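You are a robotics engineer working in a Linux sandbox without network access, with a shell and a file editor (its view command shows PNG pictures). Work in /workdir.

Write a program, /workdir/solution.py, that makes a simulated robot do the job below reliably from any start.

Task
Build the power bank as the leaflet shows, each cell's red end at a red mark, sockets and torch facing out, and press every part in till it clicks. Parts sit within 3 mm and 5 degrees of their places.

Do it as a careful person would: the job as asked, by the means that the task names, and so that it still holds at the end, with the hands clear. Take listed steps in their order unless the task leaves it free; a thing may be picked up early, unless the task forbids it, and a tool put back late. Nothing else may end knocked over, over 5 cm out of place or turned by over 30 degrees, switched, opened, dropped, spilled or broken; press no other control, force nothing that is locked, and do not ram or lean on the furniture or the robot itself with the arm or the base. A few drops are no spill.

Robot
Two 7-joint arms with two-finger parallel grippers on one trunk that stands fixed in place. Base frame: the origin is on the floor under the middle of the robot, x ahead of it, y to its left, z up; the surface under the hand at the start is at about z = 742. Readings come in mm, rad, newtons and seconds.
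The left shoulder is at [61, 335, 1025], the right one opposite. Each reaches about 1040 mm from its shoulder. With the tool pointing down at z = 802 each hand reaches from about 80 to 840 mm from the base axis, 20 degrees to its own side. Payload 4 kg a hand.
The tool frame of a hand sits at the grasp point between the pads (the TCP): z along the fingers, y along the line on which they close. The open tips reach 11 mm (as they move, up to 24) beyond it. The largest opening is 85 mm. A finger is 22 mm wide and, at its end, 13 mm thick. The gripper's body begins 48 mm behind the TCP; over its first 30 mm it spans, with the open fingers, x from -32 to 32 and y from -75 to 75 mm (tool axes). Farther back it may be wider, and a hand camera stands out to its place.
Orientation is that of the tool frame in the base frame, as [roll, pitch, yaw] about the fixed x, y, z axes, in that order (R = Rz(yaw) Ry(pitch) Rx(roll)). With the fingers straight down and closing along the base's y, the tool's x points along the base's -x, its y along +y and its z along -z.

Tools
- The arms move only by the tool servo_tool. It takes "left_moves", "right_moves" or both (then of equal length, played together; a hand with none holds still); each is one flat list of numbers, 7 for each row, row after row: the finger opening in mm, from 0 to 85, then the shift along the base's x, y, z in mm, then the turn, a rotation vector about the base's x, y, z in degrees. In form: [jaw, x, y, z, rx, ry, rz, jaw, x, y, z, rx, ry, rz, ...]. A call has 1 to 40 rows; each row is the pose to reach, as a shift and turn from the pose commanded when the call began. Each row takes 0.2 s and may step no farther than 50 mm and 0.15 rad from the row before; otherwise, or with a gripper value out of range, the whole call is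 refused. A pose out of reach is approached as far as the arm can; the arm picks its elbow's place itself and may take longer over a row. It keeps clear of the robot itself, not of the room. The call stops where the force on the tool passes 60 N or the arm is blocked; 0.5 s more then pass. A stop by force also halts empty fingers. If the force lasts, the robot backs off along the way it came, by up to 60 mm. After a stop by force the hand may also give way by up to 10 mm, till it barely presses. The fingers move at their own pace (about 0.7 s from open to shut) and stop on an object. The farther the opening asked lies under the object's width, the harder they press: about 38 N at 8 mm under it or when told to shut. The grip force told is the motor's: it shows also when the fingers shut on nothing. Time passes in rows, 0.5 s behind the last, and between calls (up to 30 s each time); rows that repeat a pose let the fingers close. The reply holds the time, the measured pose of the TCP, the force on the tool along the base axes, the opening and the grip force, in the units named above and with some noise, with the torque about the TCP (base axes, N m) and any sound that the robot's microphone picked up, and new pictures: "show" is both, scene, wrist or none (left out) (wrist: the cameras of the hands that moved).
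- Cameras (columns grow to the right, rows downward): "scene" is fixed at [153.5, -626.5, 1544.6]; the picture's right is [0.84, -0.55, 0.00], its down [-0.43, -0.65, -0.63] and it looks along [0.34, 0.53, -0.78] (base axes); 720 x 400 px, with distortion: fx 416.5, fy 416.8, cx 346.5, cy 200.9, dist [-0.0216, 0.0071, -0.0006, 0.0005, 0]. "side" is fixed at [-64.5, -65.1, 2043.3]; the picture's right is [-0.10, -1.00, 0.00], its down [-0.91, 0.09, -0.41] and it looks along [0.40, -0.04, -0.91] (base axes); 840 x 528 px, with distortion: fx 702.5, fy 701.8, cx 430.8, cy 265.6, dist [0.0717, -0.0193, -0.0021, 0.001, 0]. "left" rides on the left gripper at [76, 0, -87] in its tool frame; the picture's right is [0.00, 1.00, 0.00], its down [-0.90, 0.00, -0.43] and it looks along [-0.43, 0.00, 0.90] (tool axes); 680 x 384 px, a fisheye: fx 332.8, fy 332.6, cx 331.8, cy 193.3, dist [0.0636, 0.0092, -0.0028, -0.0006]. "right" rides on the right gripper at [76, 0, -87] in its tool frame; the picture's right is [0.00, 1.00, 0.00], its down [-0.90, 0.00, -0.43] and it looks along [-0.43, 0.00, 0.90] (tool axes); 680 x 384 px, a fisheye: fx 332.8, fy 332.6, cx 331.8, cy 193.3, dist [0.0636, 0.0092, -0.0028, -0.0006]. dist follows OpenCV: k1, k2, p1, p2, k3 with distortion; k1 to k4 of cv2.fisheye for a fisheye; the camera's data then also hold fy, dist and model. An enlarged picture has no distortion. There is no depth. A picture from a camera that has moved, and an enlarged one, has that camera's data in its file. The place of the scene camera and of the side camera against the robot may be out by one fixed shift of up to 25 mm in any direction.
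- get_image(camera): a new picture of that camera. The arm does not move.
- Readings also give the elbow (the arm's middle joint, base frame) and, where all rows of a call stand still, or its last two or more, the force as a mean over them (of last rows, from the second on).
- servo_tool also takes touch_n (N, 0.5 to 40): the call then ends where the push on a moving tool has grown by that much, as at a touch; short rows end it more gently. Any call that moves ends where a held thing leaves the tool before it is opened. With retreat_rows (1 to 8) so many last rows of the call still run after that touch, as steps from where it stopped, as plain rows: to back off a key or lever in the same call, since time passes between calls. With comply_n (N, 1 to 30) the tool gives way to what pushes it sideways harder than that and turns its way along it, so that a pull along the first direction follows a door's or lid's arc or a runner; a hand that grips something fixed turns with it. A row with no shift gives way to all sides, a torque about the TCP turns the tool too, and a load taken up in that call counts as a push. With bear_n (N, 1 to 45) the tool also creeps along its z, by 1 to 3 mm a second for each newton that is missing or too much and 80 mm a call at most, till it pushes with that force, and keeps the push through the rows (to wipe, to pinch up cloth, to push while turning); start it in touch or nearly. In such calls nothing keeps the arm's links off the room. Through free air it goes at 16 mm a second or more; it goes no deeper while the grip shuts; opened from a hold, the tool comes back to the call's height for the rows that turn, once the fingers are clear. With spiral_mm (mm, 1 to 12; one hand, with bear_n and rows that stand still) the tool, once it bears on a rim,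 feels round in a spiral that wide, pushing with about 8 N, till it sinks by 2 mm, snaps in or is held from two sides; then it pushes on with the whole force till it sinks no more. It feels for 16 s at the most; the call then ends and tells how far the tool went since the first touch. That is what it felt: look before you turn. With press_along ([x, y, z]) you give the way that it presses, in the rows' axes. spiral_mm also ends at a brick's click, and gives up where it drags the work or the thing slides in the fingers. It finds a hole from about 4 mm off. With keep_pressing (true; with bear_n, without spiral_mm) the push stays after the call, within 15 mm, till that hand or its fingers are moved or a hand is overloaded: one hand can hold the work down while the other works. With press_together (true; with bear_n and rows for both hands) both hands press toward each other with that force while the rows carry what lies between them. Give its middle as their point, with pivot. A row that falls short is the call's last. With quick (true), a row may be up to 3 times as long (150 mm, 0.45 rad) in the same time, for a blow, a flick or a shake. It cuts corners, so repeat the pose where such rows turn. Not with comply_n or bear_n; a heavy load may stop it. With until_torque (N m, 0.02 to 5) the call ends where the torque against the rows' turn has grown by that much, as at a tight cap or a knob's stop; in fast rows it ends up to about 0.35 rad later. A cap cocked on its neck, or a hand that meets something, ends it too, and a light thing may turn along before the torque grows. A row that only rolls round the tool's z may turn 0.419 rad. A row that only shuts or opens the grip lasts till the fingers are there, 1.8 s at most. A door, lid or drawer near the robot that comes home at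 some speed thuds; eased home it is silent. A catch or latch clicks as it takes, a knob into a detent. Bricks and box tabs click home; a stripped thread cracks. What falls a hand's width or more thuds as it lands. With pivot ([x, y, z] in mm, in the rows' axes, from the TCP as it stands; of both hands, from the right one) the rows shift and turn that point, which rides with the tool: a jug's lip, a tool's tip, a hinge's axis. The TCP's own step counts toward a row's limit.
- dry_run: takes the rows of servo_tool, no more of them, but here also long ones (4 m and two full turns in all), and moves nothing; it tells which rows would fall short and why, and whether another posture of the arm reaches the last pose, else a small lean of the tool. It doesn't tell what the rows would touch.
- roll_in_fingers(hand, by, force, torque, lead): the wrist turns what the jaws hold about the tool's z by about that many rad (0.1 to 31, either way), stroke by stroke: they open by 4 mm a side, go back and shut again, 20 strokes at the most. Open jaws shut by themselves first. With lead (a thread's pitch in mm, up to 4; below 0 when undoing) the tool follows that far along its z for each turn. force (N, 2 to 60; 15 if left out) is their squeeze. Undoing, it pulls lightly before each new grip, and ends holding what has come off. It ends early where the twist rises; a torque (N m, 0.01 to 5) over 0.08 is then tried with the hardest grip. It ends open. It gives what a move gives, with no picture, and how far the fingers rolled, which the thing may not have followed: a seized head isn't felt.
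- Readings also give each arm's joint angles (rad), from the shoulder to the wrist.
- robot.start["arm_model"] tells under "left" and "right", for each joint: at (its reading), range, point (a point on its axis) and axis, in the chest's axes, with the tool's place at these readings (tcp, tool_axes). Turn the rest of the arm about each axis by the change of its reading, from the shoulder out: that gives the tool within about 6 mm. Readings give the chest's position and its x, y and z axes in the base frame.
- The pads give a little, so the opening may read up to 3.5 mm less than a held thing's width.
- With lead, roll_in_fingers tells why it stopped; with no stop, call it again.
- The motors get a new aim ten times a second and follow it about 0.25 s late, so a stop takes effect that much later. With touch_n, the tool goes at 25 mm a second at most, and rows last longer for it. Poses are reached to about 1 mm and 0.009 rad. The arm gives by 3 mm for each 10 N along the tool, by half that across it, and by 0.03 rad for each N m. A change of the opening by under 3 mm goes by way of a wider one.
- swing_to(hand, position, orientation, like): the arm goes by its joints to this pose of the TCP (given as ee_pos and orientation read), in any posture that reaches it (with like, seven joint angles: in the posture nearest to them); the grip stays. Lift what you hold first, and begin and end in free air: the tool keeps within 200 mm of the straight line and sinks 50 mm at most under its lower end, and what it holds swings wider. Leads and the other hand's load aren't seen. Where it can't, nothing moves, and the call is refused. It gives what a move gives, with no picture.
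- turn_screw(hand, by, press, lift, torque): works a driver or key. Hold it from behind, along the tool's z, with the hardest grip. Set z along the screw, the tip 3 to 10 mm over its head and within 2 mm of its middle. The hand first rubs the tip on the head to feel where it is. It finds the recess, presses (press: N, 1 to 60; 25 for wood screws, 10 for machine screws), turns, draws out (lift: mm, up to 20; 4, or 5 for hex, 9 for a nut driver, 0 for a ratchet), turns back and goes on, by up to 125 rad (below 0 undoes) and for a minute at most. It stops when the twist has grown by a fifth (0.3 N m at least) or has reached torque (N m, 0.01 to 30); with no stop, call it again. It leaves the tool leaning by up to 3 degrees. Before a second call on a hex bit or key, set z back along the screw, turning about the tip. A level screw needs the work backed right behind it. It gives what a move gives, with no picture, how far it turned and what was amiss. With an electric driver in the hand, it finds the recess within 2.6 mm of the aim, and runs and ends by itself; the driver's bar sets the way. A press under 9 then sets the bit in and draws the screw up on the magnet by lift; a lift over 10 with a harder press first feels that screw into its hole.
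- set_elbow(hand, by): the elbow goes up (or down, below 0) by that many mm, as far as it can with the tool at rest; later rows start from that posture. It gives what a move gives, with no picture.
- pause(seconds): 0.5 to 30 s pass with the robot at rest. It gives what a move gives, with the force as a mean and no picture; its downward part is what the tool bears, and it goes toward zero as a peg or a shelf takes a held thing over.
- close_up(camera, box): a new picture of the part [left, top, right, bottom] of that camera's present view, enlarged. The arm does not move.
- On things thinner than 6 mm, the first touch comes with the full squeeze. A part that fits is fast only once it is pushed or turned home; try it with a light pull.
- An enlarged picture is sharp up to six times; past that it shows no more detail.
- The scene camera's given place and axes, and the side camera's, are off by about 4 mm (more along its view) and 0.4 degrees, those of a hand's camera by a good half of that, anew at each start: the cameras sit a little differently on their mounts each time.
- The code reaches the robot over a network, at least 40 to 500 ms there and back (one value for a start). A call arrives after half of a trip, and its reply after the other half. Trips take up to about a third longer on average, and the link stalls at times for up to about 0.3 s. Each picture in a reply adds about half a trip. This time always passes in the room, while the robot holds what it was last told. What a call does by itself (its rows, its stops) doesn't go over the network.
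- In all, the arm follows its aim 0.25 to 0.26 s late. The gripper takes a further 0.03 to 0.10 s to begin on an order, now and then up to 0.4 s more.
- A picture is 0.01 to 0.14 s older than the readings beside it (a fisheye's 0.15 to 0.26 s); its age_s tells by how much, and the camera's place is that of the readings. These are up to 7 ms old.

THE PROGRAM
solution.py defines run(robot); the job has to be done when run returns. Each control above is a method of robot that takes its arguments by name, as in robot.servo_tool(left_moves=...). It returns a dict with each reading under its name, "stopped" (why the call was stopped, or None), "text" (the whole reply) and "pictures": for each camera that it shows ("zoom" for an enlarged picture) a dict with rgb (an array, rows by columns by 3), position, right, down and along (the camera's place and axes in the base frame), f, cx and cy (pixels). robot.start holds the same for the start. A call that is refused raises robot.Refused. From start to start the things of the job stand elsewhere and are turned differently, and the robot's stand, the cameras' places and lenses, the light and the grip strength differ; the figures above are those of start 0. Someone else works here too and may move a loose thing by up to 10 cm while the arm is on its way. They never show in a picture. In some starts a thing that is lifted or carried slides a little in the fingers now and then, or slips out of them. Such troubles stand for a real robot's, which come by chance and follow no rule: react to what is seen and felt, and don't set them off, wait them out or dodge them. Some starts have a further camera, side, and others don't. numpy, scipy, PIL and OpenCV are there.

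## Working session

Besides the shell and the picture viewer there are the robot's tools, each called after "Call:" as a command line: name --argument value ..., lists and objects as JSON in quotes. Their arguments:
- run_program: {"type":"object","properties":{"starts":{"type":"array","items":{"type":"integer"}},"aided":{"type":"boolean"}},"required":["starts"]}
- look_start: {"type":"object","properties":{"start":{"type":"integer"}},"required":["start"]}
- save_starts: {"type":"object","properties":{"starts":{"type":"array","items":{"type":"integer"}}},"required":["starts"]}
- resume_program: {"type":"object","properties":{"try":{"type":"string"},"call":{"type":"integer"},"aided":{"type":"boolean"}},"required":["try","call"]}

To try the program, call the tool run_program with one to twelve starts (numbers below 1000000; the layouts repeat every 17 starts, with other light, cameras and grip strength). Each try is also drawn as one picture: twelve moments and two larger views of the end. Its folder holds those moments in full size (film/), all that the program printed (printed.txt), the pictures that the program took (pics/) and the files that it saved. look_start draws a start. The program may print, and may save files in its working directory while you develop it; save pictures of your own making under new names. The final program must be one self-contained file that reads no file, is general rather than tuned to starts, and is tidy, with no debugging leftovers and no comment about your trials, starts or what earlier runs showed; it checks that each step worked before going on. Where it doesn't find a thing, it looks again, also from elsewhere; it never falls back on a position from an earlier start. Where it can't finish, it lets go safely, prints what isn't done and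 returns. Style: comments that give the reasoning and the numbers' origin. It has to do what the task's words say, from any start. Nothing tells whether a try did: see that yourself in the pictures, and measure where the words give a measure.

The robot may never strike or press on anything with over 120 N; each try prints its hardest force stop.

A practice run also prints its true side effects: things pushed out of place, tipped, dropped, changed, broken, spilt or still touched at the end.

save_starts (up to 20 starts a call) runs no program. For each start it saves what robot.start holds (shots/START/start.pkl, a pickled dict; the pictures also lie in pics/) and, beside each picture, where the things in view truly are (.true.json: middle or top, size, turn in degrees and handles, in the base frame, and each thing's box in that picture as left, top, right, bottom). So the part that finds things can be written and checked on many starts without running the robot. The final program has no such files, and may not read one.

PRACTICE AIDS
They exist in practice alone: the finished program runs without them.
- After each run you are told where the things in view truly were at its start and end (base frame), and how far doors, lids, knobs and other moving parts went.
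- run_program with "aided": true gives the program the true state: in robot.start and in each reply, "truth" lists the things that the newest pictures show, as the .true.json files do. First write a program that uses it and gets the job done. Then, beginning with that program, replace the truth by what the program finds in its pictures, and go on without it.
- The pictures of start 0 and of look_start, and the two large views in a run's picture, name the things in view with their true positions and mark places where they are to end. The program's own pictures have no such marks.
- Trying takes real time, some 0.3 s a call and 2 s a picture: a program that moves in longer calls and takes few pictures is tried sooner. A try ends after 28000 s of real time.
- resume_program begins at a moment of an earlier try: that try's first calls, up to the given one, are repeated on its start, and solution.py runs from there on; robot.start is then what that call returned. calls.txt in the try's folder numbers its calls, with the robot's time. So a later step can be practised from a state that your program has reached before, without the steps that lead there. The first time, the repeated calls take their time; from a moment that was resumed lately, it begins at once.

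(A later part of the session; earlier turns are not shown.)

```bash
cd /workdir && cat src/60_table.py src/70_grasps.py
```

```text
# ---------------------------------------------------------------- the table
# The leaflet's steps: each part with its seat in the bottom shell's frame.
BAYS = [(x, y) for x in (-35.5, 35.5) for y in (-11, 11)]
STEPS = ([('cell', (x, y, 2.7)) for x, y in BAYS] + [('grey deck', (0, 0, 12))]
         + [('cell', (x, y, 24.8)) for x, y in BAYS]
         + [('white deck', (0, 0, 34)), ('board', (0, 0, 48)), ('socket block', (-59, 0, 48)),
            ('torch', (60, 0, 48)), ('display', (18, 0, 53)), ('top shell', (0, 0, 48)),
            ('button', (-30, 0, 64))])
DECKS = ('grey deck', 'white deck', 'top shell')
# Large parts come first in a search: the white deck bears pictures of small ones.
KINDS = sorted(dict(STEPS), key=lambda kind: -np.prod(bounds(SHAPES[kind])[1][:2]))
LEVEL = 742.0  # about the mat's top, as the task states it
STACK = np.array([74, 26])  # half the power bank's length and width
CROSS_WALL = 17  # height of the wall across the bottom shell's middle
CLUTTER = 28  # height of the highest loose part, the grey deck
MATCH = 0.42  # a part in its place matches by about 0.9, one that is 10 mm off by under 0.4


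class Thing:
    """A loose part."""

    def __init__(self, kind, T):
        self.kind, self.pose = kind, T
        self.tried = []  # the grasps that did not work on it

    @property
    def body(self):
        return SHAPES[self.kind], self.pose

    @property
    def surface(self):
        return apply(self.pose, surface_of(self.kind))

    def near(self, other):
        """Whether it may be in the way of fingers at the other."""
        return norm(self.surface[::7, None] - other.surface[::7], axis=-1).min() < 25


@functools.cache
def surface_of(kind):
    points, colours = top_view(SHAPES[kind], 1.5)
    return points[colours != 'none']


def upright(kind, T, up=(0, 0, 1), ahead=(1, 0, 0)):
    """Of the poses in which a round part looks the same, the one with its z
    nearest to up (a cell) or its x nearest to ahead (the button)."""
    if kind == 'cell':
        y, z = np.dot(up, T[:3, 1:3])
        return T @ turned((0, 0, bounds(SHAPES[kind])[1][2] / 2), (np.degrees(np.arctan2(-y, z)), 0, 0))
    if kind == 'button':
        x, y = np.dot(ahead, T[:3, :2])
        return T @ flat(0, 0, 0, np.degrees(np.arctan2(y, x)))
    return T


def freedom(kind, askew):
    """How far a lying part may be from a guess: flat on the table (a cell also
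    on the tray's ribs), or askew on other things."""
    if askew:
        return 8, 8, 8, 0.01 if kind == 'cell' else 10, 10, 12
    return (6, 6, 4, 0.01, 5, 10) if kind == 'cell' else (6, 6, 1.2, 0.7, 0.7, 10)


class Table:
    """What is known of the table: its height, the mat, the loose parts and the
    power bank as far as it is built."""

    def __init__(self):
        self.level = LEVEL
        self.x, self.y = np.meshgrid(np.arange(150, 800, 4.0), np.arange(-600, 600, 4.0))
        self.mat = np.zeros(self.x.shape, bool)
        self.back = self.left = 800.0  # x of the mat's far edge, y of its left one
        self.loose = []
        self.built, self.todo = [], list(STEPS)
        self.stack, self.base = SHAPES['bottom shell'], None  # the power bank's shape and pose

    def of_kind(self, kind):
        return [thing for thing in self.loose if thing.kind == kind]

    def missing(self, kind):
        return sum(k == kind for k, _ in self.todo) > len(self.of_kind(kind))

    def add_to_stack(self, kind, seat):
        """Notes that a part is in. Under a deck only the outer walls still show."""
        part = [(colour, low + seat, high + seat, rod) for colour, low, high, rod in SHAPES[kind]]
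        self.stack = part + [(colour, low, high, rod) for colour, low, high, rod in self.stack
                             if kind not in DECKS or max(high[1], -low[1]) > 25 or high[2] > seat[2] + 12]
        self.todo.remove((kind, seat))
        self.built.append((kind, seat))

    def sits(self, kind, T, seat, within):
        """Whether a part at that pose lies on the seat, the right way round."""
        off = inverse(self.base @ pose(seat)) @ upright(kind, T, ahead=self.base[:3, 0])
        return norm(off[:3, 3] * (1, 1, 0.5)) < within and abs(yaw_of(off)) < 1.5 * within

    # ------------------------------------------------------------ room

    @property
    def height(self):
        return bounds(self.stack)[1][2]

    def beside(self, points):
        """How far the points are from the power bank, seen from above."""
        return norm(np.maximum(abs(apply(inverse(self.base), points)[..., :2]) - STACK, 0), axis=-1)

    def obstacles(self, but=None):
        """Points on the tops of all things but one, and on the power bank's walls."""
        points, colours = top_view(self.stack, 3)
        tops = points[colours != 'none']
        walls = tops[(abs(tops[:, :2]) > STACK - 4).any(1)]
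        return np.vstack([apply(self.base, np.vstack([tops, *(walls * (1, 1, k / 6) for k in range(1, 6))]))]
                         + [thing.surface for thing in self.loose if thing is not but])

    @property
    def apron(self):
        """How far from the power bank the way up to its top begins."""
        return 11 + 0.4 * max(0, self.height - CLUTTER)

    def skyline(self, points):
        """The height above which those points are clear of everything."""
        if self.base is None:
            return self.level + CLUTTER
        return self.level + np.interp(self.beside(points), (10, self.apron), (max(self.height, CLUTTER), CLUTTER))

    def intrusion(self, T):
        """By how many mm the hand may reach into the leaflet, which stands
        just behind the mat and leans back by 30 degrees."""
        hand = apply(T, [(x, side * y, z) for side in (-1, 1) for x, y, z in
                         ((102, 25, -80), (32, 75, -48), (-32, 75, -48), (12, 40, 20), (-12, 40, 20))])
        return max(0, (hand[:, 0] - self.back - 0.55 * (hand[:, 2] - self.level)).max())

    def taken(self):
        """A map of where the known things are."""
        taken = self.beside(np.dstack([self.x, self.y, 0 * self.x])) == 0
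        taken[self.index(self.obstacles())] = True
        return taken

    def index(self, points):
        """Where the points are on the maps."""
        return tuple(np.clip(np.rint((points[..., i] - grid[0, 0]) / 4).astype(int), 0, grid.shape[1 - i] - 1)
                     for i, grid in ((1, self.y), (0, self.x)))

    def risk(self, kind):
        """A map of how bad it is to lose that part there: 0 over the flat mat, 1 over
        an edge, where it would tumble or roll off, and more by the table's front edge."""
        # The mat's map has holes where parts were; of these, only the ribbed tray of the cells stays.
        free = cv2.morphologyEx(self.mat.astype(np.uint8), cv2.MORPH_CLOSE, np.ones((17, 17))) & ~self.taken()
        room = 4 * cv2.distanceTransform(free.astype(np.uint8), cv2.DIST_L2, 3)
        brink = np.maximum(0, self.x[self.mat].min() + 80 - self.x) / 50
        return np.exp(-(room / (bounds(SHAPES[kind])[1][0] + 10)) ** 2) + brink ** 2

    def detours(self, kind, start, goal):
        """(cost, point) of the best places to pass on the way from start to goal.
        A millimetre over other things costs as much as eight over the free mat."""
        risk, shares = self.risk(kind), np.linspace(0, 1, 40)[:, None, None]
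        points = np.dstack([self.x, self.y])[::5, ::5].reshape(-1, 2)
        cost = sum(norm(points - end, axis=1) * (1 + 7 * risk[self.index(end + shares * (points - end))].mean(0))
                   for end in (start, goal))
        return [(cost[i], points[i]) for i in np.argsort(cost)[:60]]

    def crowding(self, kind, yaw):
        """A map of how little room on the free mat that part would have, with the fingers beside it."""
        taken = ~self.mat | self.taken() | (self.beside(np.dstack([self.x, self.y, 0 * self.x])) < 20)
        u, v = np.meshgrid(*[np.arange(-112, 113, 4)] * 2)
        outside = abs(apply(flat(0, 0, 0, -yaw), np.dstack([u, v, 0 * u]))) - bounds(SHAPES[kind])[1]
        outside = outside[..., :2].max(-1)
        return cv2.filter2D(taken.astype(np.float32), -1, (outside < 24) + 5.0 * (outside < 6))

    def free_spots(self, kind, T):
        """(cost, pose) of places near that pose where a part can be laid down."""
        spots = []
        for turn in range(-60, 61, 30):
            yaw = yaw_of(T) + turn
            cost = np.hypot(self.x - T[0, 3], self.y - T[1, 3]) + abs(turn) / 2 + 10 * self.crowding(kind, yaw)
            cost, x, y = (a[::4, ::4].ravel() for a in (cost, self.x, self.y))
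            spots += [(cost[i], flat(x[i], y[i], self.level, yaw)) for i in np.argsort(cost)[:20]]
        return spots

    # ------------------------------------------------------------ seeing

    def bodies(self, near, but=None):
        """The known things within 150 mm of a pose."""
        known = [(self.stack, self.base)] + [thing.body for thing in self.loose if thing is not but]
        return [(solids, T) for solids, T in known if norm((T - near)[:2, 3]) < 150]

    def fit_part(self, kind, guesses, picture, askew, but=None):
        """Fits a lying part to a picture, first as it is guessed and, if that
        is poor and it may be askew, from tilted guesses. Gives pose and match."""
        solids = SHAPES[kind]
        T, match = best(fit(solids, guess, [picture], freedom(kind, False)) for guess in guesses)
        if askew and match < 0.75:
            tilts = [(0, 0, 0), (0, 18, 0), (0, -18, 0)] + [(18, 0, 0), (-18, 0, 0)] * (kind != 'cell')
            other = best(fit(solids, guess @ turned(surface_of(kind).mean(0), tilt), [picture], freedom(kind, True),
                             around=self.bodies(guess, but)) for guess in guesses for tilt in tilts)
            if other[1] > match + 0.1:
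                T, match = other
        return self.resting(kind, T, picture.eye), match

    def resting(self, kind, T, eye):
        """The pose moved along the line of sight, if need be, out of the
        table, whose bare top is 2 mm under the mat's."""
        T = upright(kind, T)
        sight = eye - T[:3, 3]
        return pose(sight / sight[2] * max(0, self.level - 2.5 - T[2, 3])) @ T

    def measure(self, thing, picture, earlier=None):
        """Fits a thing's pose to a picture; an earlier one from elsewhere gives
        its height. A thing that is not there any more is forgotten."""
        T, match = self.fit_part(thing.kind, [thing.pose], picture, askew=True, but=thing)
        if match < MATCH:
            self.loose.remove(thing)
            raise Trouble(f'the {thing.kind} is not where it was')
        if earlier:
            askew = T[2, 3] > self.level + 3 or tilt_of(T) > 4
            T = fit(SHAPES[thing.kind], T, [picture, earlier], freedom(thing.kind, askew), NEAR,
                    around=self.bodies(T, but=thing) if askew else ())[0]
        thing.pose = self.resting(thing.kind, T, picture.eye)

    def measure_stack(self, arm, guesses, spread):
        """Fits the power bank's pose to a close-up. False if it is near none of the guesses."""
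        picture = arm.look(np.vstack([apply(guess, corners(self.stack)) for guess in guesses]), margin=12)
        T, match = best(fit(self.stack, guess, [picture], spread) for guess in guesses)
        if match > MATCH:
            self.base = flat(*T[:2, 3], self.level, yaw_of(T))
        return match > MATCH

    def track_stack(self, arm):
        return self.measure_stack(arm, [self.base], (6, 6, 0.3, 0.05, 0.05, 5))

    def survey(self, arm):
        """The hand camera's whole view, and the area of the table that it shows well."""
        picture = arm.look()
        mat = (seen_from_above(picture, 'mat', self.x, self.y, self.level)[0] > 0.5).astype(np.uint8)
        self.mat |= cv2.morphologyEx(mat, cv2.MORPH_OPEN, np.ones((9, 9))) > 0  # not the leaflet's red prints
        if self.mat.any():
            self.back, self.left = self.x[self.mat].max(), self.y[self.mat].max()
        x, y, half = picture.eye - (0, 0, self.level)
        return picture, (max(x - half, 170), max(y - half, -560), min(x + half, self.back + 70), min(y + half, 560))

    def spot_stack(self, arm, depth=1):
        """Looks for the power bank in all that the hand camera sees. depth: how unsure the level is."""
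        picture, area = self.survey(arm)
        return any(self.measure_stack(arm, lookalikes(self.stack, guess), (6, 6, depth, 0.1, 0.1, 10))
                   for _, guess in candidates(self.stack, picture, self.level, area, least=0.3)[:3]
                   if picture.shows(self.stack, guess))

    def novelty(self, picture, kind, T):
        """0..1: how much better a part there explains the picture than the known things alone."""
        others = [thing.pose for thing in self.of_kind(kind)]
        others += [self.base @ pose(seat) for other, seat in self.built if other == kind]
        if any(norm((other - T)[:3, 3]) < 9 for other in others):
            return 0
        known, points = self.bodies(T), apply(T, surface_of(kind))
        return picture.agreement([(SHAPES[kind], T)] + known, points) - picture.agreement(known, points)

    def add_parts(self, arm, kind, picture, area, askew):
        """Adds missing parts of a kind from a survey picture; each is tested on a close-up."""
        solids, misses = SHAPES[kind], 0
        heights = np.arange(0, max(self.height, CLUTTER), 10) if askew else [0]
        guesses = [(score * max(self.novelty(picture, kind, T), 0) ** 0.5, T) for height in heights
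                   for score, T in candidates(solids, picture, self.level + height, area, 0.25 if askew else 0.5)
                   if picture.shows(solids, T)]
        for score, guess in sorted(guesses, key=lambda guess: -guess[0]):
            if not self.missing(kind) or misses == 2 + 2 * askew:
                break
            if self.novelty(picture, kind, guess) > 0.15:
                alike = lookalikes(solids, guess)
                close = arm.look(np.vstack([apply(T, corners(solids)) for T in alike]), margin=14)
                T, match = self.fit_part(kind, alike, close, askew)
                if match > MATCH and self.novelty(close, kind, T) > 0.15:
                    self.loose.append(Thing(kind, T))
                else:
                    misses += 1

    def scan(self, arm, fallen=None):
        """Brings the list of loose parts up to date with what the hand camera
        sees. A part of the fallen kind is also looked for on top of other things."""
        picture, area = self.survey(arm)
        for thing in list(self.loose):
            if ((area[:2] < thing.pose[:2, 3]).all() and (thing.pose[:2, 3] < area[2:]).all()
                    and picture.shows(*thing.body, around=[(self.stack, self.base)])
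                    and picture.likeness(*thing.body) < 0.25):
                self.loose.remove(thing)
        for kind in KINDS:
            if self.missing(kind):
                self.add_parts(arm, kind, picture, area, askew=kind == fallen)


# ---------------------------------------------------------------- handling
# at:     x of the spot where it is gripped and pressed; the board's is its coil.
# half:   half the size of what is gripped, along x and y.
# tips:   how high the fingertips come on its side. They pass a cell's equator
#         and stay above the white deck's 3 mm brackets.
# top:    height of the spot on which shut fingers press it home.
# turn:   0 if the fingers close along the part's y, 90 if along its x.
# forces: tried one after the other till it clicks, in N.
Handling = collections.namedtuple('Handling', 'at half tips top turn forces')
HANDLING = {
    'cell': Handling(0, (32.5, 9.15), 5, 18.3, 0, (9, 15, 22)),
    'grey deck': Handling(0, (74, 25.5), 8, 27, 0, (9, 15, 22)),
    'white deck': Handling(0, (73.5, 25.4), 4, 14, 0, (9, 15, 22)),
    'board': Handling(-16, (7.8, 7.8), 3.5, 11, 0, (7, 11, 16)),
    'socket block': Handling(0, (8.9, 14.9), 4.5, 11, 90, (4, 7, 11)),
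    'torch': Handling(0, (8, 11.9), 4.5, 12, 90, (4, 7, 11)),
    'display': Handling(0, (15.9, 10.4), 3, 10, 0, (4, 7, 11)),
    'top shell': Handling(-10, (74, 25.5), 5, 16, 0, (9, 15, 22)),
    'button': Handling(0, (7.25, 7.25), 2.5, 8, 0, (11, 16, 22)),
}

# How a part is gripped. turn: of the closing line, from the part's y. shift: along
# the pads. gap: to each open finger. lean: about the closing line. roll: about a
# cell's axis. skew: a turn of the open hand, which the part follows as it closes.
# interim: it only gets the part out of a tight spot; it is put down and gripped anew.
Grasp = collections.namedtuple('Grasp', 'effort turn shift gap lean roll skew interim')


@functools.cache
def grasps_of(kind):
    """All ways to grip a part, the plainest first."""
    how, grasps = HANDLING[kind], []
    for turn in range(0, 360, 30 if kind == 'button' else 180 if kind in DECKS else 90):
        length = how.half[1 if turn % 180 else 0]
        shifts = np.linspace(-1, 1, 7 if length > 30 else 5) * min(0.75 * length, 36)
        rolls = (0, -8, 8, -15, 15) if kind == 'cell' and not turn % 180 else (0,)
        skews = (0, -15, 15, -30, 30) if kind in ('board', 'socket block', 'torch', 'display') else (0,)
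        for shift, gap, lean, roll, skew in itertools.product(
                shifts, (6, 3), (0, -5, 5, -10, 10, -16, 16, -25, 25, -35, 35), rolls, skews):
            interim = (turn % 180 != how.turn and kind != 'button') or abs(lean) > 16 or abs(shift) > 0.5 * length
            effort = (6 * abs(shift) / length + 0.4 * (6 - gap) + 0.3 * np.hypot(lean, roll)
                      + 0.6 * abs(skew) + 15 * interim)
            grasps.append(Grasp(effort, turn, shift, gap, lean, roll, skew, interim))
    return sorted(grasps)


def width_of(kind, turn):
    """The part's extent along a closing line."""
    across = abs(np.sin(np.radians(turn))), abs(np.cos(np.radians(turn)))
    return 2 * (HANDLING[kind].half[0] if kind == 'button' else np.dot(across, HANDLING[kind].half))


def opening_for(kind, grasp):
    return min(width_of(kind, grasp.turn + grasp.skew) + 2 * grasp.gap, 85)


def holding(kind, grasp):
    """The tool's pose in the part's frame."""
    how = HANDLING[kind]
    tips = how.tips + 9 * abs(np.sin(np.radians(grasp.lean)))  # a leaning pad dips a corner
    hold = flat(how.at, 0, tips, grasp.turn + grasp.skew) @ DOWN @ pose((grasp.shift, 0, 0), (0, grasp.lean, 0))
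    return turned((0, 0, how.top / 2), (grasp.roll, 0, 0)) @ backed(hold, fingertip(width_of(kind, grasp.turn)))


def overlap(tool, opening, points):
    """How deep the points reach into the room that the hand needs on its way
    in, with 2 mm to spare: for pads, three links, body and camera."""
    x, y, z = apply(inverse(tool), points).T
    tip, jaw = fingertip(opening - 8), opening / 2
    return 2 + max(np.minimum(np.minimum(long - abs(x - middle), wide - abs(y)), end - z).max(initial=-2)
                   for middle, long, wide, end in ((0, 11, jaw + 13, tip), (0, 15, jaw + 19, tip - 14),
                                                   (0, 20, jaw + 27, tip - 34), (0, 20, 70, -36),
                                                   (0, 32, 75, -48), (67, 35, 25, -72)))
```

```bash
cd /workdir && cat src/80_job.py
```

```text
# ---------------------------------------------------------------- the job
ATTEMPTS = 12  # for each part


class Job:
    def __init__(self, robot):
        self.arms = [Arm(robot, 'right'), Arm(robot, 'left')]
        self.arm = self.arms[0]  # the one at work; the other waits
        self.table = Table()
        self.unheard = 0  # parts that sit right although no click was heard

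    @property
    def fastened(self):
        """How many parts have clicked in and not sprung out again."""
        return self.unheard + sum(arm.snaps - arm.pops for arm in self.arms)

    def use(self, arm):
        if arm is not self.arm:
            self.arm.park()
            self.arm = arm

    def too_low(self, T):
        """By how much a tool pose is too low for travel. The empty hand keeps 35 mm
        of room; a load only 9 mm, as it should not fall far if it is lost."""
        arm = self.arm
        lowest = np.array([(x, y * (arm.jaw / 2 + 13), 24) for x in (-11, 11) for y in (-1, 1)])
        if arm.load:
            ends = corners(SHAPES[arm.load[0]])
            lowest = np.vstack([lowest, *(apply(arm.load[1], ends * (share, 1, 1)) for share in (0, 0.5, 1))])
        points = apply(T, lowest)
        return max(0, (self.table.skyline(points) + (9 if arm.load else 35) - points[:, 2]).max())

    def travel(self, goal):
        """Goes to the goal over everything."""
        arm = self.arm
        over = [raised(T, self.too_low(T)) for T in (arm.aim, goal) if self.too_low(T) > 3]
        arm.go(*over, goal, intrusion=self.table.intrusion, too_low=self.too_low)
        arm.tidy()

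    # ------------------------------------------------------------ looking

    def overviews(self, arm, x=450):
        """Moves the arm along its half of the table, from the middle outward.
        From 240 mm up the camera sees the table's whole depth."""
        self.use(arm)
        arm.jaw = 85
        for y in -arm.sign * np.array([40, 170, 300, 430]):
            y = min(y, self.table.left + 80)  # the wall is 300 mm beyond the mat
            self.travel(flat(x, y, self.table.level + 240, 90 * arm.sign) @ DOWN)
            yield

    def search(self):
        """Shows the hand cameras the whole table, three times and each time from elsewhere."""
        arms = sorted(self.arms, key=lambda arm: arm is not self.arm)
        for sweep, x in enumerate((450, 390, 520)):
            for arm in arms:
                for _ in self.overviews(arm, x):
                    yield sweep

    def find_stack(self, depth=1):
        if not any(self.table.spot_stack(self.arm, depth) for _ in self.search()):
            raise Failure('the bottom shell is not to be seen')

    def find(self, kind):
        for sweep in self.search():
            self.table.scan(self.arm, fallen=kind if sweep else None)
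            if self.table.of_kind(kind):
                return
        raise Failure(f'no {kind} is to be seen')

    def feel_level(self):
        """Measures the table's height by a light touch on the bottom shell's cross wall."""
        arm, table = self.arm, self.table
        touch = min((table.base @ flat(0, 0, CROSS_WALL + fingertip(0), turn) @ DOWN for turn in (90, 270)), key=arm.strain)
        arm.jaw = 0
        self.travel(raised(touch, 25))
        felt = arm.feel(raised(touch, -15), force=2, pace=1.2)
        error = arm.tool[2, 3] - touch[2, 3]
        arm.go(raised(arm.aim, 40))
        if not felt:
            raise Trouble('the bottom shell was not felt')
        table.level += error
        table.base = raised(table.base, error)

    def calibrate(self, arm):
        """A hand camera sits a few mm off its stated place. Close-ups of the bottom
        shell from all round, from two heights and from both sides tell by how much."""
        table, views = self.table, []
        self.use(arm)
        arm.jaw = 85
        centre = apply(table.base, (0, 0, 8))
        bearing = np.degrees(np.arctan2(*(centre - arm.shoulder)[1::-1]))
        for height, roll, aside in ((250, 90, 0), (190, 60, 55), (190, 130, -55), (190, 180, 0),
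                                    (190, 230, 55), (190, 300, -55), (250, 270, 0)):
            view = flat(*centre, bearing + roll) @ DOWN @ pose((0.22 * height - 76, aside, 87 - height))
            self.travel(arm.eased(view, centre))
            picture = arm.look(apply(table.base, corners(table.stack)), margin=14)
            views.append((arm.tool, picture))
            table.base = arm.calibrate(table.stack, table.base, views)  # so each view starts from a better guess

    def prepare(self):
        """Calibrates both hands and takes stock of the table."""
        for arm in self.arms:
            arm.wake()
        for arm in self.arms:
            for attempt in range(5):
                try:
                    if attempt or self.table.base is None:
                        self.table.level = LEVEL
                        self.find_stack(depth=4)
                        self.feel_level()
                    self.calibrate(arm)
                    break
                except Trouble as trouble:
                    print('Again, as', trouble)
            else:
                raise Failure(f'the {arm.side} camera could not be calibrated')
            for _ in self.overviews(arm):
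                self.table.scan(arm)

    # ------------------------------------------------------------ picking

    def plan(self, things, arms, seat):
        """The plainest grasp that has room for the hand and is comfortable for an arm,
        both where the part lies and at its seat. Gives thing, arm and grasp."""
        table, least, choice = self.table, np.inf, None
        for thing in things:
            kind, points = thing.kind, table.obstacles(but=thing)
            points = points[norm(points - thing.pose[:3, 3], axis=1) < 70 + 1.5 * (points[:, 2] - table.level)]
            floor = np.mgrid[-60:61:5, -60:61:5, :1].reshape(3, -1).T + (*thing.pose[:2, 3], table.level - 4)
            points = np.vstack([points, floor])
            for grasp in grasps_of(kind):
                if grasp.effort >= least:
                    break
                pick = thing.pose @ holding(kind, grasp)
                place = table.base @ pose(seat) @ holding(kind, grasp._replace(roll=0, skew=0))
                cost = grasp.effort + 0.2 * table.intrusion(pick) + max(0, tilt_of(pick @ DOWN) - 30)
                cost += place[:3, 0] @ (thing.pose - table.base)[:3, 3] > 0  # it would be carried across the stack
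                cost += sum(5 + 3 * (grasp.turn == old.turn) + 3 * (abs(grasp.shift) == abs(old.shift))
                            for old in thing.tried if (grasp.turn - old.turn) % 180 == 0)
                depth = overlap(pick, opening_for(kind, grasp), points) if cost < least else 0
                cost += 2 * depth + 15 * max(0, depth - 1.5)
                for arm in arms if cost < least else ():
                    strain = arm.strain(pick) + 0.2 * arm.strain(backed(pick, 70)) + 2 * (arm is not self.arm)
                    strain += 0 if grasp.interim or kind == 'button' else arm.strain(place)
                    if cost + strain < least:
                        least, choice = cost + strain, (thing, arm, grasp)
        return choice

    def pick(self, kind, seat):
        """Takes up a part of that kind. Gives the grasp."""
        table = self.table
        if not table.of_kind(kind):
            self.find(kind)
        in_the_way = [thing for thing in table.of_kind(kind) if table.beside(thing.surface).min() == 0]
        thing, arm, grasp = self.plan(in_the_way or table.of_kind(kind), self.arms, seat)
        self.use(arm)

        # The first look is from right above, and takes in the neighbours too.
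        arm.jaw = max(opening_for(kind, grasp), 60)
        view = backed(arm.plumb(thing.pose @ holding(kind, grasp)), 90)
        view = min((view @ pose((-back, 0, 0)) for back in (50, 25, 0)), key=arm.strain)
        self.travel(arm.eased(view, thing.pose[:3, 3]))
        first = arm.look(thing.surface, margin=25)
        table.measure(thing, first)
        for other in table.loose:
            if other is not thing and other.near(thing):
                T, match = table.fit_part(other.kind, [other.pose], first, askew=False)
                other.pose = T if match > MATCH else other.pose

        # The second is from just short of the grasp.
        thing, arm, grasp = self.plan([thing], [arm], seat)
        thing.tried.append(grasp)
        hold = holding(kind, grasp)
        arm.jaw = opening_for(kind, grasp)
        self.travel(backed(thing.pose @ hold, 75))
        if arm.feel(backed(thing.pose @ hold, 28), force=5, pace=5):
            raise Trouble(f'the hand met something above the {kind}')
        arm.settle(arm.aim, within=1.2)
        table.measure(thing, arm.look(thing.surface), first)

        goal = thing.pose @ hold
        arm.settle(backed(goal, 28), within=1)
        arm.feel(goal, force=4, pace=3)
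        if apply(inverse(goal), arm.tool[:3, 3])[2] < -2.5:
            raise Trouble(f'the fingers met something beside the {kind}')
        arm.grip(0)
        if not -3 < arm.read('opening') - width_of(kind, grasp.turn) < 1.5:
            arm.grip(opening_for(kind, grasp))
            raise Trouble(f'the fingers did not close on the {kind}')

        # The pads centre and square the part; the rest is as it lay.
        shift = apply(inverse(arm.tool), thing.pose[:3, 3]) - inverse(hold)[:3, 3]
        load = upright(kind, pose(shift * (1, 0, 1)) @ inverse(holding(kind, grasp._replace(skew=0))), (0, 0, -1))
        arm.load, arm.width = (kind, load), float(arm.read('opening'))
        table.loose.remove(thing)
        arm.go(backed(arm.aim, 12 + 2 * abs(grasp.lean)))
        return grasp

    def set_aside(self):
        """Lays the load down on the free mat nearby."""
        arm, table = self.arm, self.table
        kind, load = arm.load
        goals = [(cost, T @ inverse(load)) for cost, T in table.free_spots(kind, arm.tool @ load)]
        goal = cheapest((cost + 5 * (arm.strain(T) + table.intrusion(T)), T) for cost, T in goals)
        self.ferry(raised(goal, 32))
        arm.feel(raised(goal, -8), force=3, pace=2.5)
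        table.loose.append(Thing(kind, upright(kind, arm.tool @ load)))
        self.let_go()

    def let_go(self):
        arm = self.arm
        arm.load = None
        arm.grip(min(arm.width + 7, 85))
        arm.go(backed(arm.aim, 25))

    # ------------------------------------------------------------ placing

    def check_load(self):
        """Measures how the part lies in the fingers now."""
        arm = self.arm
        kind, load = arm.load
        solids = SHAPES[kind]
        picture = arm.look(apply(arm.tool @ load, corners(solids)))
        # The pads leave it free to slide along them and to pivot between them.
        axes = abs(load[:3, :3].T)
        spread = np.r_[axes @ (3, 0.5, 2), axes @ (0.3, 4, 1)]
        # Its top mirrors the hand now, so only its edges count.
        T, match = fit_edges(solids, arm.tool @ load, [picture], spread, NEAR)
        if match < 0.6:
            slides = [pose((x, 0, z)) @ turned((0, 0, 20), (0, pivot, 0))
                      for x, z, pivot in ((-5, 0, 0), (5, 0, 0), (0, 4, 0), (0, 0, -12), (0, 0, 12))]
            slid = best(fit_edges(solids, arm.tool @ slide @ load, [picture], spread, NEAR) for slide in slides)
            if slid[1] > match + 0.2:
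                T, match = slid
        if match < 0.3:
            raise Trouble(f'the {kind} has moved in the fingers')
        arm.load = kind, upright(kind, inverse(arm.tool) @ T, (0, 0, -1), load[:3, 0])

    def check_both(self):
        if not self.table.track_stack(self.arm):
            raise Trouble('the power bank is not where it was')
        self.check_load()

    def seatings(self, seat):
        """The tool poses that put the load on its seat."""
        kind, load = self.arm.load
        turns = range(0, 360, 30) if kind == 'button' else [0]
        return [self.table.base @ flat(*seat, turn) @ inverse(load) for turn in turns]

    def seated(self, seat):
        return min(self.seatings(seat), key=lambda T: self.arm.strain(T) + 0.002 * norm(turn_of(T @ inverse(self.arm.aim))))

    def ferry(self, goal):
        """Travels with the load, as far as can be over the free mat."""
        arm, options = self.arm, []
        here, there = arm.unfold(arm.aim), arm.unfold(goal)
        for cost, point in self.table.detours(arm.load[0], here[:2], there[:2]):
            legs = norm(point - here[:2]), norm(point - there[:2])
            via = arm.fold(np.r_[point, (here + (there - here) * legs[0] / (sum(legs) + 1))[2:]])
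            via = raised(via, self.too_low(via))
            stops = [via] if sum(legs) > norm((there - here)[:2]) + 8 else []  # not one on the straight way
            options.append((cost + 10 * len(stops) + 10 * (arm.strain(via) + self.table.intrusion(via)), stops))
        for stop in cheapest(options) + [goal]:
            self.travel(stop)

    def carry(self, seat):
        """Brings the load beside the power bank, where it does not hide it, and measures both."""
        arm, table = self.arm, self.table
        aside, risk, views = STACK[1] + table.apron + arm.width / 2 + 15, table.risk(arm.load[0]), []
        # The camera sees best what lies about 40 mm along the tool's x.
        for goal, offset in itertools.product(self.seatings(seat), ((40, aside, 0), (40, -aside, 0), (aside, 0, 0))):
            view = pose(table.base[:3, 3] - arm.plumb(goal)[:3, :3] @ offset - goal[:3, 3]) @ goal
            view = arm.eased(raised(view, self.too_low(view)), view[:3, 3])
            view = raised(view, self.too_low(view))
            way = 0.1 * norm((view - arm.aim)[:3, 3]) + 0.02 * norm(turn_of(view @ inverse(arm.aim)))
            views.append((way + view[2, 3] + 15 * risk[table.index(view[:3, 3])]
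                          + arm.strain(view) + arm.strain(goal) + table.intrusion(view), view))
        self.ferry(cheapest(views))
        self.check_both()

    def press(self, goal, forces):
        """Pushes toward the goal, harder each time. True once a click is heard."""
        before = self.fastened
        for force in forces:
            self.arm.feel(raised(goal, -4 - force / 2), force, pace=0.8)
            if self.fastened > before:
                return True
        return False

    def place(self, seat):
        """Sets the load on its seat. Large parts are pressed in while they are held;
        the fingers would hinder or drag the others, which are let go just above."""
        arm, kind = self.arm, self.arm.load[0]
        self.travel(raised(self.seated(seat), 22))
        if kind not in DECKS:
            self.check_both()  # seen side by side, the camera's errors cancel
        goal = self.seated(seat)
        over = raised(goal, 16 if kind == 'cell' else 9)
        if arm.feel(over, force=5, pace=4):
            raise Trouble(f'something is in the way of the {kind}')
        arm.settle(over, within=0.7)
        if kind in DECKS or kind == 'board':
            arm.feel(raised(goal, 5), force=3, pace=1.5)
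            arm.settle(raised(goal, 5), within=0.5)
            if (self.fastened <= len(self.table.built) and not self.press(goal, HANDLING[kind].forces)
                    and arm.tool[2, 3] > goal[2, 3] + 1.5):
                raise Trouble(f'the {kind} does not go in')
        elif kind == 'cell':
            arm.feel(goal, force=3, pace=1.5)
        else:
            arm.feel(raised(goal, 2), force=2, pace=1.2)
            arm.settle(raised(goal, 2), within=0.35)
        self.let_go()

    def press_home(self, kind, seat):
        """Presses on a part with shut fingers. Gives how far above its seat it ends."""
        arm, how = self.arm, HANDLING[kind]
        spot = self.table.base @ pose(np.add(seat, (how.at, 0, how.top + fingertip(0))))
        goal = min((spot @ flat(0, 0, 0, how.turn + turn) @ DOWN for turn in (0, 180)),
                   key=lambda T: arm.strain(T) + 0.1 * norm(turn_of(T @ inverse(arm.aim))))
        goal = arm.eased(goal, apply(goal, (0, 0, fingertip(0))))
        arm.jaw = 0
        over = raised(goal, 14)
        self.travel(over)
        arm.settle(over, within=1)
        self.press(goal, how.forces)
        left = arm.tool[2, 3] - goal[2, 3]
        arm.go(raised(arm.aim, 12))
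        return left

    def mend(self, count):
        """If a part was heard to spring out, presses those that lie open again, till that many are fast."""
        for kind, seat in self.table.built[::-1]:
            if self.fastened >= count or not any(arm.pops for arm in self.arms):
                break
            self.press_home(kind, seat)
            if kind in DECKS:
                break

    def secure(self, kind, seat):
        """Presses a part in till it clicks, and looks whether it sits right."""
        arm, table = self.arm, self.table
        left = self.press_home(kind, seat) if self.fastened <= len(table.built) else 0
        if kind not in DECKS:
            self.mend(len(table.built) + 1)
        arm.jaw = 60
        view = raised(arm.aim @ pose((-20, 0, 0)), 60)
        arm.go(arm.eased(view, view[:3, 3]))
        if self.fastened <= len(table.built):
            # Without a click, sight and touch must both say that it is home.
            guess = table.base @ pose(seat)
            T, match = fit(SHAPES[kind], guess, [arm.look(apply(guess, corners(SHAPES[kind])))],
                           (3, 3, 0.5, 0.3, 0.5, 5), NEAR, around=[(table.stack, table.base)])
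            if left > 0.5 or match < MATCH or not table.sits(kind, T, seat, within=2):
                raise Trouble(f'the {kind} has not clicked in')
            print(f'The {kind} sits right, but no click was heard.')
            self.unheard += len(table.built) + 1 - self.fastened
        table.add_to_stack(kind, seat)
        if not table.track_stack(arm):
            raise Trouble(f'the power bank does not look right with the {kind}')

    # ------------------------------------------------------------ the whole

    def recover(self, kind):
        """After trouble: empties the hand and takes stock again, from above the
        place of the trouble and then, if need be, from two sides of the power bank."""
        arm, table = self.arm, self.table
        place = arm.aim[:2, 3]
        if arm.load:
            self.set_aside()
        arm.go(backed(arm.aim, 25))
        arm.go(raised(arm.aim, self.too_low(arm.aim)))
        arm.jaw, seen = 85, False
        for roll in (arm.unfold(arm.aim)[5], 90, 270):
            view = arm.fold([*place, table.level + 190, 0, 0, np.clip(roll, 50, 310)])
            self.travel(arm.eased(view, view[:3, 3]))
            seen = table.track_stack(arm) or table.spot_stack(arm) or seen
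            table.scan(arm, fallen=kind)
            if seen and not table.missing(kind):
                return
            place = (place + 2 * table.base[:2, 3]) / 3
        if not seen and not table.missing(kind):  # else the part may lie on it
            self.find_stack()

    def install(self, attempt):
        """Puts the next part in."""
        table = self.table
        kind, seat = table.todo[0]
        self.mend(len(table.built))
        if kind == 'cell' and attempt % 2:
            # A cell that has come to lie in a free bay cannot be gripped, but it can be pressed in.
            for thing, (_, bay) in itertools.product(table.of_kind(kind), table.todo):
                if bay[2] == seat[2] and table.sits(kind, thing.pose, bay, within=3.5):
                    table.loose.remove(thing)
                    return self.secure(kind, bay)
        if self.pick(kind, seat).interim:
            return self.set_aside()
        self.carry(seat)
        self.place(seat)
        self.secure(kind, seat)

    def build(self):
        """Works through the leaflet. A step that goes wrong is begun anew after a fresh look."""
        table, upset = self.table, False
        while table.todo:
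            kind, count = table.todo[0][0], len(table.todo)
            for attempt in range(ATTEMPTS):
                try:
                    if upset:
                        self.recover(kind)
                    upset = False
                    self.install(attempt)
                except Trouble as trouble:
                    print('Again, as', trouble)
                    upset = True
                if len(table.todo) < count:
                    break
            else:
                raise Failure(f'the {kind} could not be put in')

    def withdraw(self):
        """Leaves the hands empty and clear of the table."""
        for _ in range(3):
            try:
                if self.arm.load:
                    self.set_aside()
                return self.arm.park()
            except Trouble as trouble:
                print('Again, as', trouble)


def run(robot):
    job = Job(robot)
    try:
        job.prepare()
        job.build()
        print('The power bank is built.')
    except (Trouble, Failure) as cause:
        print(f'Stopped, as {cause}. Not put in:', ', '.join(kind for kind, _ in job.table.todo))
    finally:
        job.withdraw()
```

```bash
cd /workdir && for s in 181 184 186 188 189; do echo "== $s"; cat runs/022_start$s/printed.txt; grep -n "TROUBLE" runs/022_start$s/trace.txt; done; cat dev/show.py
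```

```text
== 181
Again, as the cell is not where it was
Again, as the torch has not clicked in
Again, as servo_tool was refused: row 1 steps farther than a row can; nothing moved
The power bank is built.
338:[378 732] TROUBLE in pick the cell is not where it was
586:[636 1277] TROUBLE in secure the torch has not clicked in
647:[690 1400] TROUBLE in settle servo_tool was refused: row 1 steps farther than a row can; nothing moved
== 184
Again, as the grey deck is not where it was
The power bank is built.
266:[303 573] TROUBLE in pick the grey deck is not where it was
== 186
Again, as the grey deck is not where it was
The power bank is built.
294:[339 561] TROUBLE in pick the grey deck is not where it was
== 188
Again, as the part slipped out of the fingers
Again, as the button is not where it was
Again, as the button is not where it was
Again, as the button is not where it was
Again, as the button is not where it was
Again, as the button is not where it was
Again, as the button is not where it was
Again, as the button is not where it was
Again, as the button is not where it was
Again, as the button is not where it was
Again, as the button is not where it was
The power bank is built.
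602:[660 1245] TROUBLE in go the part slipped out of the fingers
650:[707 1325] TROUBLE in pick the button is not where it was
669:[724 1347] TROUBLE in pick the button is not where it was
688:[741 1369] TROUBLE in pick the button is not where it was
707:[758 1392] TROUBLE in pick the button is not where it was
726:[775 1413] TROUBLE in pick the button is not where it was
745:[792 1435] TROUBLE in pick the button is not where it was
764:[808 1456] TROUBLE in pick the button is not where it was
783:[825 1478] TROUBLE in pick the button is not where it was
802:[844 1502] TROUBLE in pick the button is not where it was
821:[862 1526] TROUBLE in pick the button is not where it was
== 189
Again, as servo_tool was refused: row 1 steps farther than a row can; nothing moved
The power bank is built.
637:[693 1347] TROUBLE in settle servo_tool was refused: row 1 steps farther than a row can; nothing moved
"""show.py run call [call...] : overlays of the fits that used these pictures"""
import sys;sys.path[:0]=['/workdir/dev']
from lib import *
@functools.cache
def picfile(run,call):
    log=pickle.load(open(run+'/log.pkl','rb'))[0];k=sum(n in('get_image','close_up') for n,_,_ in log[:call])
    return sorted([f for f in glob.glob(f'{run}/pics/*.png') if '/000_' not in f],key=lambda f:int(os.path.basename(f).split('_')[0]))[k-1]
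def getfit(run,f,i=0):
    d,place,hid,gain=f['pics'][i];d=dict(d);d['rgb']=cv2.imread(picfile(run,d['call']))[...,::-1].copy()
    hid=[(SHAPES[f['name']] if f['name'] in SHAPES and len(s)==len(SHAPES[f['name']]) and s[0][0]!='hand' else s,T) for s,T in hid]
    return Picture(d,place,hid,gain)
def fits(run): return pickle.load(open(run+'/log.pkl','rb'))[1]
if __name__=='__main__':
    ims=[]
    for a in sys.argv[1:]:
        if not a[0].isdigit() or '_' in a: run=glob.glob('/workdir/runs/'+a)[0];F=fits(run);continue
        c,_,j=a.partition('.');c=int(c);fs=[f for f in F if f['pics'][0][0]['call']==c]
        if not fs: ims.append(cv2.imread(picfile(run,c))[...,::-1]);continue
        f=fs[int(j)] if j else max(fs,key=lambda f:f['m']);p=getfit(run,f);s=SHAPES.get(f['name'],f['solids'])
        im=overlay(p,[(s,f['T']),*f['around']]);cv2.putText(im,f"{a} {f['name']} {f['m']:.2f}",(5,22),0,.7,(255,255,255),2);ims.append(im)
    mont(ims,min(len(ims),3 if len(ims)>4 else 2),size=680 if len(ims)<=2 else 520 if len(ims)<=4 else 450)
```

```bash
cd /workdir && awk -F'[][ ]' '$2>=596 && $2<=720' runs/022_start181/trace.txt | cut -c1-190
```

```text
[596 1186]    settle 0.7 n 1 [-0.45  0.19 -0.17] [ 0.36  0.12 -0.19]
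[597 1188]    feel 2 free tool-goal [-0.65 -0.31 -0.17] z 822.6 F [-0.5  0.4  0.2]
[609 1205]    settle 0.35 n 12 [-0.55 -0.11  0.23] [ 0.36  0.12 -0.19]
[609 1205] let_go
[610 1207]    grip 23 22.7 F [0.7 0.1 0. ]
[611 1208] secure
[611 1208] press_home
[612 1211]    settle 1 n 0 [-0.02  0.4  -0.2 ] [ 0.3  -0.02 -0.21]
[613 1216]    feel 4 touch tool-goal [0.68 0.2  5.8 ] z 825.6 F [ 0.3 -0.2  1.4]
[614 1218]    HEARD snap
[614 1218]    feel 7 touch tool-goal [-0.02  0.1   6.3 ] z 824.6 F [-0.7 -1.5  0.5]
[615 1220]    HEARD pop
[615 1220]   left -1.1999999999999318
[615 1220] press_home
[616 1223]    settle 1 n 0 [-0.32  0.48 -0.4 ] [-0.07  0.13  0.19]
[617 1228]    feel 4 touch tool-goal [0.08 0.18 4.7 ] z 823.5 F [ 0.2 -0.6  0.3]
[618 1231]    feel 7 touch tool-goal [0.18 0.28 6.2 ] z 823.5 F [-0.6 -1.2  0.1]
[619 1233]    HEARD pop
[619 1233]    feel 11 touch tool-goal [0.48 0.48 8.1 ] z 823.4 F [0.1 0.1 1.1]
[620 1235]   left -1.3999999999999773
[620 1235] press_home
[622 1243]    tidy 1 [ 22.  44. -37.  92.  32.  54.  88.] [ 39.  39.  -9.  93.   7.  49. 108.] [ 332. -226. 1327.]
[622 1243]    settle 1 n 0 [-0.74 -0.63 -0.1 ] [ 0.19 -0.07 -0.54]
[623 1249]    feel 7 touch tool-goal [-0.54 -0.13  6.2 ] z 823.5 F [-0.3  0.1  0.5]
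[624 1251]    feel 11 touch tool-goal [-0.34  0.07  8.2 ] z 823.5 F [-1.1 -1.4  1.8]
[625 1255]    feel 16 touch tool-goal [-0.14  0.27 10.7 ] z 823.5 F [-0.7  0.3  1.2]
[626 1256]   left -1.2999999999999545
[626 1256] press_home
[629 1262]    settle 1 n 2 [-0.29  0.27 -0.7 ] [ 0.19 -0.07 -0.03]
[630 1265]    feel 9 touch tool-goal [-0.59 -0.33 18.  ] z 823.3 F [ 0.5 -0.5  0.4]
[631 1268]    feel 15 touch tool-goal [-0.09  0.27 21.1 ] z 823.4 F [-0.3  0.6  0.8]
[632 1273]    feel 22 touch tool-goal [-0.79  0.77 24.7 ] z 823.5 F [-0.9  0.1  1.4]
[633 1274]   left 9.700000000000045
[636 1277]    fit torch m1.00 e1.00 [345.06  50.19 789.62] y160.7 t0.0 d [-0.6  -2.47 -0.08] [ 0.01 -0.01  1.53] pic [636]
[636 1277] TROUBLE in secure the torch has not clicked in
[636 1277] recover
[641 1284]    fit stack m0.81 e0.88 [400.71  28.77 741.24] y159.0 t0.0 d [-0.23 -2.27 -0.46] [ 0.   -0.01 -0.15] pic [641]
[643 1286]   scan - [] + []
[646 1300]    tidy 1 [ 69.  34.  38.  88. -22.  65. -71.] [ 50.  31.   6.  87.  -3.  62. -87.] [ 151. -112. 1374.]
[650 1304]    fit stack m0.81 e0.87 [401.25  28.61 741.28] y158.9 t0.0 d [-0.56 -0.05 -0.42] [ 0.   0.  -0.1] pic [650]
[652 1306]   scan - [] + []
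[655 1318]    tidy 1 [ 23.  37. -39.  85.  24.  66.  71.] [ 32.  33. -22.  86.  13.  64.  80.] [ 290. -242. 1367.]
[658 1321]    fit stack m0.78 e0.86 [400.76  29.43 741.47] y159.0 t0.0 d [ 0.75 -0.58 -0.23] [ 0.   -0.01  0.09] pic [658]
[662 1325]    fit torch m0.70 e0.70 [345.29  50.87 790.81] y161.0 t0.0 d [-1.26 -0.32 -0.89] [0.01 0.02 1.01] pic [662]
[662 1325]    fit torch m0.23 e0.31 [346.58  49.36 791.65] y-10.7 t0.0 d [ 2.98 -0.66 -0.05] [0.01 0.03 9.35] pic [662]
[662 1325]    fit torch m0.76 e0.76 [345.61  50.97 788.79] y160.8 t2.5 d [-1.52 -0.52 -2.91] [-2.31  1.01  0.84] pic [662]
[662 1325]    fit torch m0.99 e0.99 [346.05  49.54 787.33] y160.8 t5.8 d [ 2.75  0.67 -4.42] [  2.61 -12.84   1.12] pic [662]
[662 1325]    fit torch m0.88 e0.88 [344.89  52.17 788.41] y161.6 t7.8 d [-5.1  -1.4  -2.31] [-6.06 13.45  2.37] pic [662]
[662 1325]    fit torch m0.89 e0.89 [344.59  48.57 788.14] y160.3 t10.1 d [-1.39 -2.84 -3.61] [-7.88  0.18  0.27] pic [662]
[662 1325]    fit torch m1.00 e1.00 [345.47  51.35 787.77] y160.8 t4.8 d [-1.26  4.08 -3.25] [13.25 -0.65  0.67] pic [662]
[662 1325]    fit torch m0.71 e0.71 [344.41  48.95 788.66] y-22.3 t18.9 d [ 1.08 -1.79 -3.04] [-9.41 16.45 -0.91] pic [662]
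[662 1325]    fit torch m0.00 e0.00 [343.93  49.29 778.41] y-20.3 t22.9 d [  8.3   -1.63 -12.  ] [-0.17  4.9  -0.31] pic [662]
[662 1325]    fit torch m0.69 e0.69 [344.69  49.41 791.99] y-22.2 t17.2 d [-2.44 -1.26  0.59] [-9.93 32.13  0.62] pic [662]
[662 1325]    fit torch m0.00 e0.00 [345.91  48.88 777.2 ] y-17.4 t9.8 d [  2.52  -9.47 -12.96] [-14.81   9.56   0.85] pic [662]
[662 1325]    fit torch m0.00 e0.00 [342.46  48.43 777.53] y-49.0 t53.9 d [ -0.57   5.24 -13.63] [-20.31  40.13  -8.12] pic [662]
[662 1325]   scan - [] + [('torch', '[345.47  51.35 787.77] y160.8 t4.8')]
[662 1325] ===== torch (60, 0, 48) try 1 fast 11 12
[662 1325] press_home
[664 1333]    settle 1 n 1 [ 0.06 -0.86  0.3 ] [0.46 0.23 0.29]
[665 1338]    feel 4 touch tool-goal [-0.34  0.04  4.7 ] z 823.5 F [ 0.2 -0.7  0.8]
[666 1340]    feel 7 touch tool-goal [-0.34  0.24  6.1 ] z 823.4 F [ 1.1 -0.7  0.2]
[667 1343]    feel 11 touch tool-goal [0.36 0.04 8.3 ] z 823.6 F [0.2 0.3 1.5]
[668 1345]   left -1.1999999999999318
[668 1345] press_home
[670 1352]    tidy 1 [ 28.  42. -28.  92.  24.  52.  95.] [ 32.  41. -21.  92.  18.  51.  99.] [ 312. -201. 1338.]
[670 1352]    settle 1 n 0 [-0.2  -0.79 -0.2 ] [ 0.   -0.25  0.01]
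[671 1358]    feel 7 touch tool-goal [ 0.4  -0.39  6.4 ] z 823.7 F [-0.1 -0.6  0.5]
[672 1361]    feel 11 touch tool-goal [ 0.2  -0.09  8.3 ] z 823.6 F [-0.3 -0.1  0.2]
[673 1364]    feel 16 touch tool-goal [ 0.1   0.11 10.7 ] z 823.5 F [0.4 0.  0.9]
[674 1366]   left -1.2999999999999545
[674 1366] press_home
[676 1370]    tidy 1 [ 33.  41. -22.  93.  19.  49.  96.] [ 38.  40. -13.  94.  11.  48. 103.] [ 298. -185. 1342.]
[678 1372]    settle 1 n 2 [0.24 0.07 0.3 ] [-0.19  0.07 -0.04]
[679 1376]    feel 9 touch tool-goal [ 0.44 -0.03 18.2 ] z 823.5 F [-0.9 -0.7  1.6]
[680 1379]    feel 15 touch tool-goal [ 0.54  0.47 20.9 ] z 823.2 F [-1.   0.1  1.3]
[681 1383]    feel 22 touch tool-goal [-0.36  0.37 24.9 ] z 823.7 F [-1.8 -1.1  2.2]
[682 1385]   left 9.900000000000091
[682 1385] pick
[682 1385]   plan right [ 1.5 90.   0.   6.  -5.   0.   0.   0. ] [345.47  51.35 787.77] y160.8 t4.8 ov 0.8 tool [ -0.   1. 198.]
[685 1392]    fit torch m0.68 e0.68 [346.93  52.63 787.91] y160.9 t4.8 d [-0.96 -1.7   0.02] [0.02 0.02 0.16] pic [685]
[685 1392]    fit torch m0.92 e0.92 [347.    52.02 787.82] y160.9 t1.6 d [-1.23 -1.13 -0.03] [3.37 1.31 0.19] pic [685]
[685 1392]    fit torch m0.99 e0.99 [347.6   51.76 787.8 ] y160.8 t4.2 d [ 1.93 -1.08 -0.13] [  3.49 -13.46   0.79] pic [685]
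[685 1392]    fit torch m0.95 e0.95 [345.28  51.77 787.84] y160.3 t7.5 d [-3.36 -0.34  0.63] [ 7.91 11.81 -1.81] pic [685]
[685 1392]    fit torch m1.00 e1.00 [346.58  49.75 787.59] y161.2 t10.6 d [-1.58 -2.63 -0.  ] [-2.89  2.95 -0.18] pic [685]
[685 1392]    fit torch m0.86 e0.86 [347.24  54.52 788.12] y161.3 t17.9 d [-0.62  0.22 -0.3 ] [ 5.01 -1.61 -0.04] pic [685]
[685 1392]   plan right [ 3. 90.  0.  6. 10.  0.  0.  0.] [346.58  49.75 787.59] y161.2 t10.6 ov 0.0 tool [ -1.  -2. 196.]
[687 1398]    feel 5 free tool-goal [-0.41 -0.39 -1.  ] z 844.6 F [ 0.4  0.8 -0.4]
[687 1398]    settle 1.2 n 0 [-0.41 -0.39 -1.  ] [0.49 0.3  0.14]
[690 1400]    fit torch m0.74 e0.78 [346.84  50.42 787.18] y161.6 t10.7 d [-0.01 -0.79 -0.28] [ 0.05 -0.1   0.39] pic [690]
[690 1400]    fit torch m0.86 e0.87 [346.95  52.11 787.8 ] y161.0 t0.8 d [ 0.4  -2.28  0.65] [-11.13  -2.32   0.03] pic [690]
[690 1400]    fit torch m0.89 e0.90 [347.17  51.93 787.61] y161.2 t1.7 d [ 3.7  -2.21  0.94] [-11.34 -18.97  -1.71] pic [690]
[690 1400]    fit torch m0.85 e0.86 [346.74  52.35 788.09] y160.9 t1.3 d [-2.74 -2.37  1.4 ] [-10.71  14.26   1.73] pic [690]
[690 1400]    fit torch m0.78 e0.86 [345.54  48.86 788.07] y159.1 t26.8 d [ 0.67 -2.43  0.29] [-1.52 -3.88 -0.34] pic [690]
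[690 1400]    fit torch m0.85 e0.87 [347.05  52.5  788.27] y161.1 t1.9 d [0.41 0.84 1.07] [ 5.72 -2.31 -0.34] pic [690]
[690 1400]    fit torch m0.90 e0.91 [346.98  52.05 787.66] y160.9 t1.6 d [ 0.22 -0.05  0.05] [-0.48 -0.83 -0.28] pic [690, 685]
[690 1400] TROUBLE in settle servo_tool was refused: row 1 steps farther than a row can; nothing moved
[690 1400] recover
[696 1409]    fit stack m0.72 e0.79 [402.45  30.7  741.01] y159.4 t0.0 d [-1.12 -1.79 -0.69] [ 0.02 -0.01  0.39] pic [696]
[698 1411]   scan - [] + []
[698 1411] ===== torch (60, 0, 48) try 2 fast 11 12
[698 1411] press_home
[699 1415]    settle 1 n 0 [-0.27 -0.71 -0.7 ] [0.51 0.21 0.25]
[700 1420]    feel 4 touch tool-goal [ 0.53 -0.01  4.9 ] z 823.7 F [0.  0.1 0.8]
[701 1423]    feel 7 touch tool-goal [0.43 0.19 6.3 ] z 823.6 F [ 1.  -0.9  1.4]
[702 1426]    feel 11 touch tool-goal [0.53 0.29 8.3 ] z 823.6 F [-0.4  0.5  0.6]
[703 1427]   left -1.1999999999999318
[703 1427] press_home
[705 1434]    tidy 1 [ 63.  41.  30.  93. -25.  53. -45.] [ 60.  40.  25.  93. -21.  52. -48.] [ 191.  -85. 1340.]
[706 1436]    settle 1 n 1 [-0.73 -0.26 -0.1 ] [ 0.19 -0.07  0.06]
[707 1442]    feel 7 touch tool-goal [-0.33 -0.36  6.1 ] z 823.4 F [-0.3  0.   1.5]
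[708 1444]    feel 11 touch tool-goal [-0.13 -0.16  8.1 ] z 823.4 F [ 0.3 -0.8  1. ]
[709 1448]    feel 16 touch tool-goal [ 0.27  0.54 10.7 ] z 823.5 F [-0.2 -0.6  0.8]
[710 1449]   left -1.2999999999999545
[710 1449] press_home
[712 1453]    settle 1 n 1 [ 0.35 -0.9   0.3 ] [-0.23 -0.03 -0.28]
[713 1457]    feel 9 touch tool-goal [-0.65 -0.8  18.2 ] z 823.5 F [-0.2 -0.3  0.6]
[714 1460]    feel 15 touch tool-goal [-0.25 -0.3  21.2 ] z 823.5 F [-0.2 -1.2  1.2]
[715 1464]    feel 22 touch tool-goal [ 0.65 -1.1  24.4 ] z 823.2 F [ 0.2 -0.5  0.6]
[716 1465]   left 9.400000000000091
[716 1465] pick
[716 1465]   plan left [  2.2 270.   -4.5   6.    0.    0.    0.    0. ] [346.98  52.05 787.66] y160.9 t1.6 ov 1.3 tool [  1.  -1. 116.]
```

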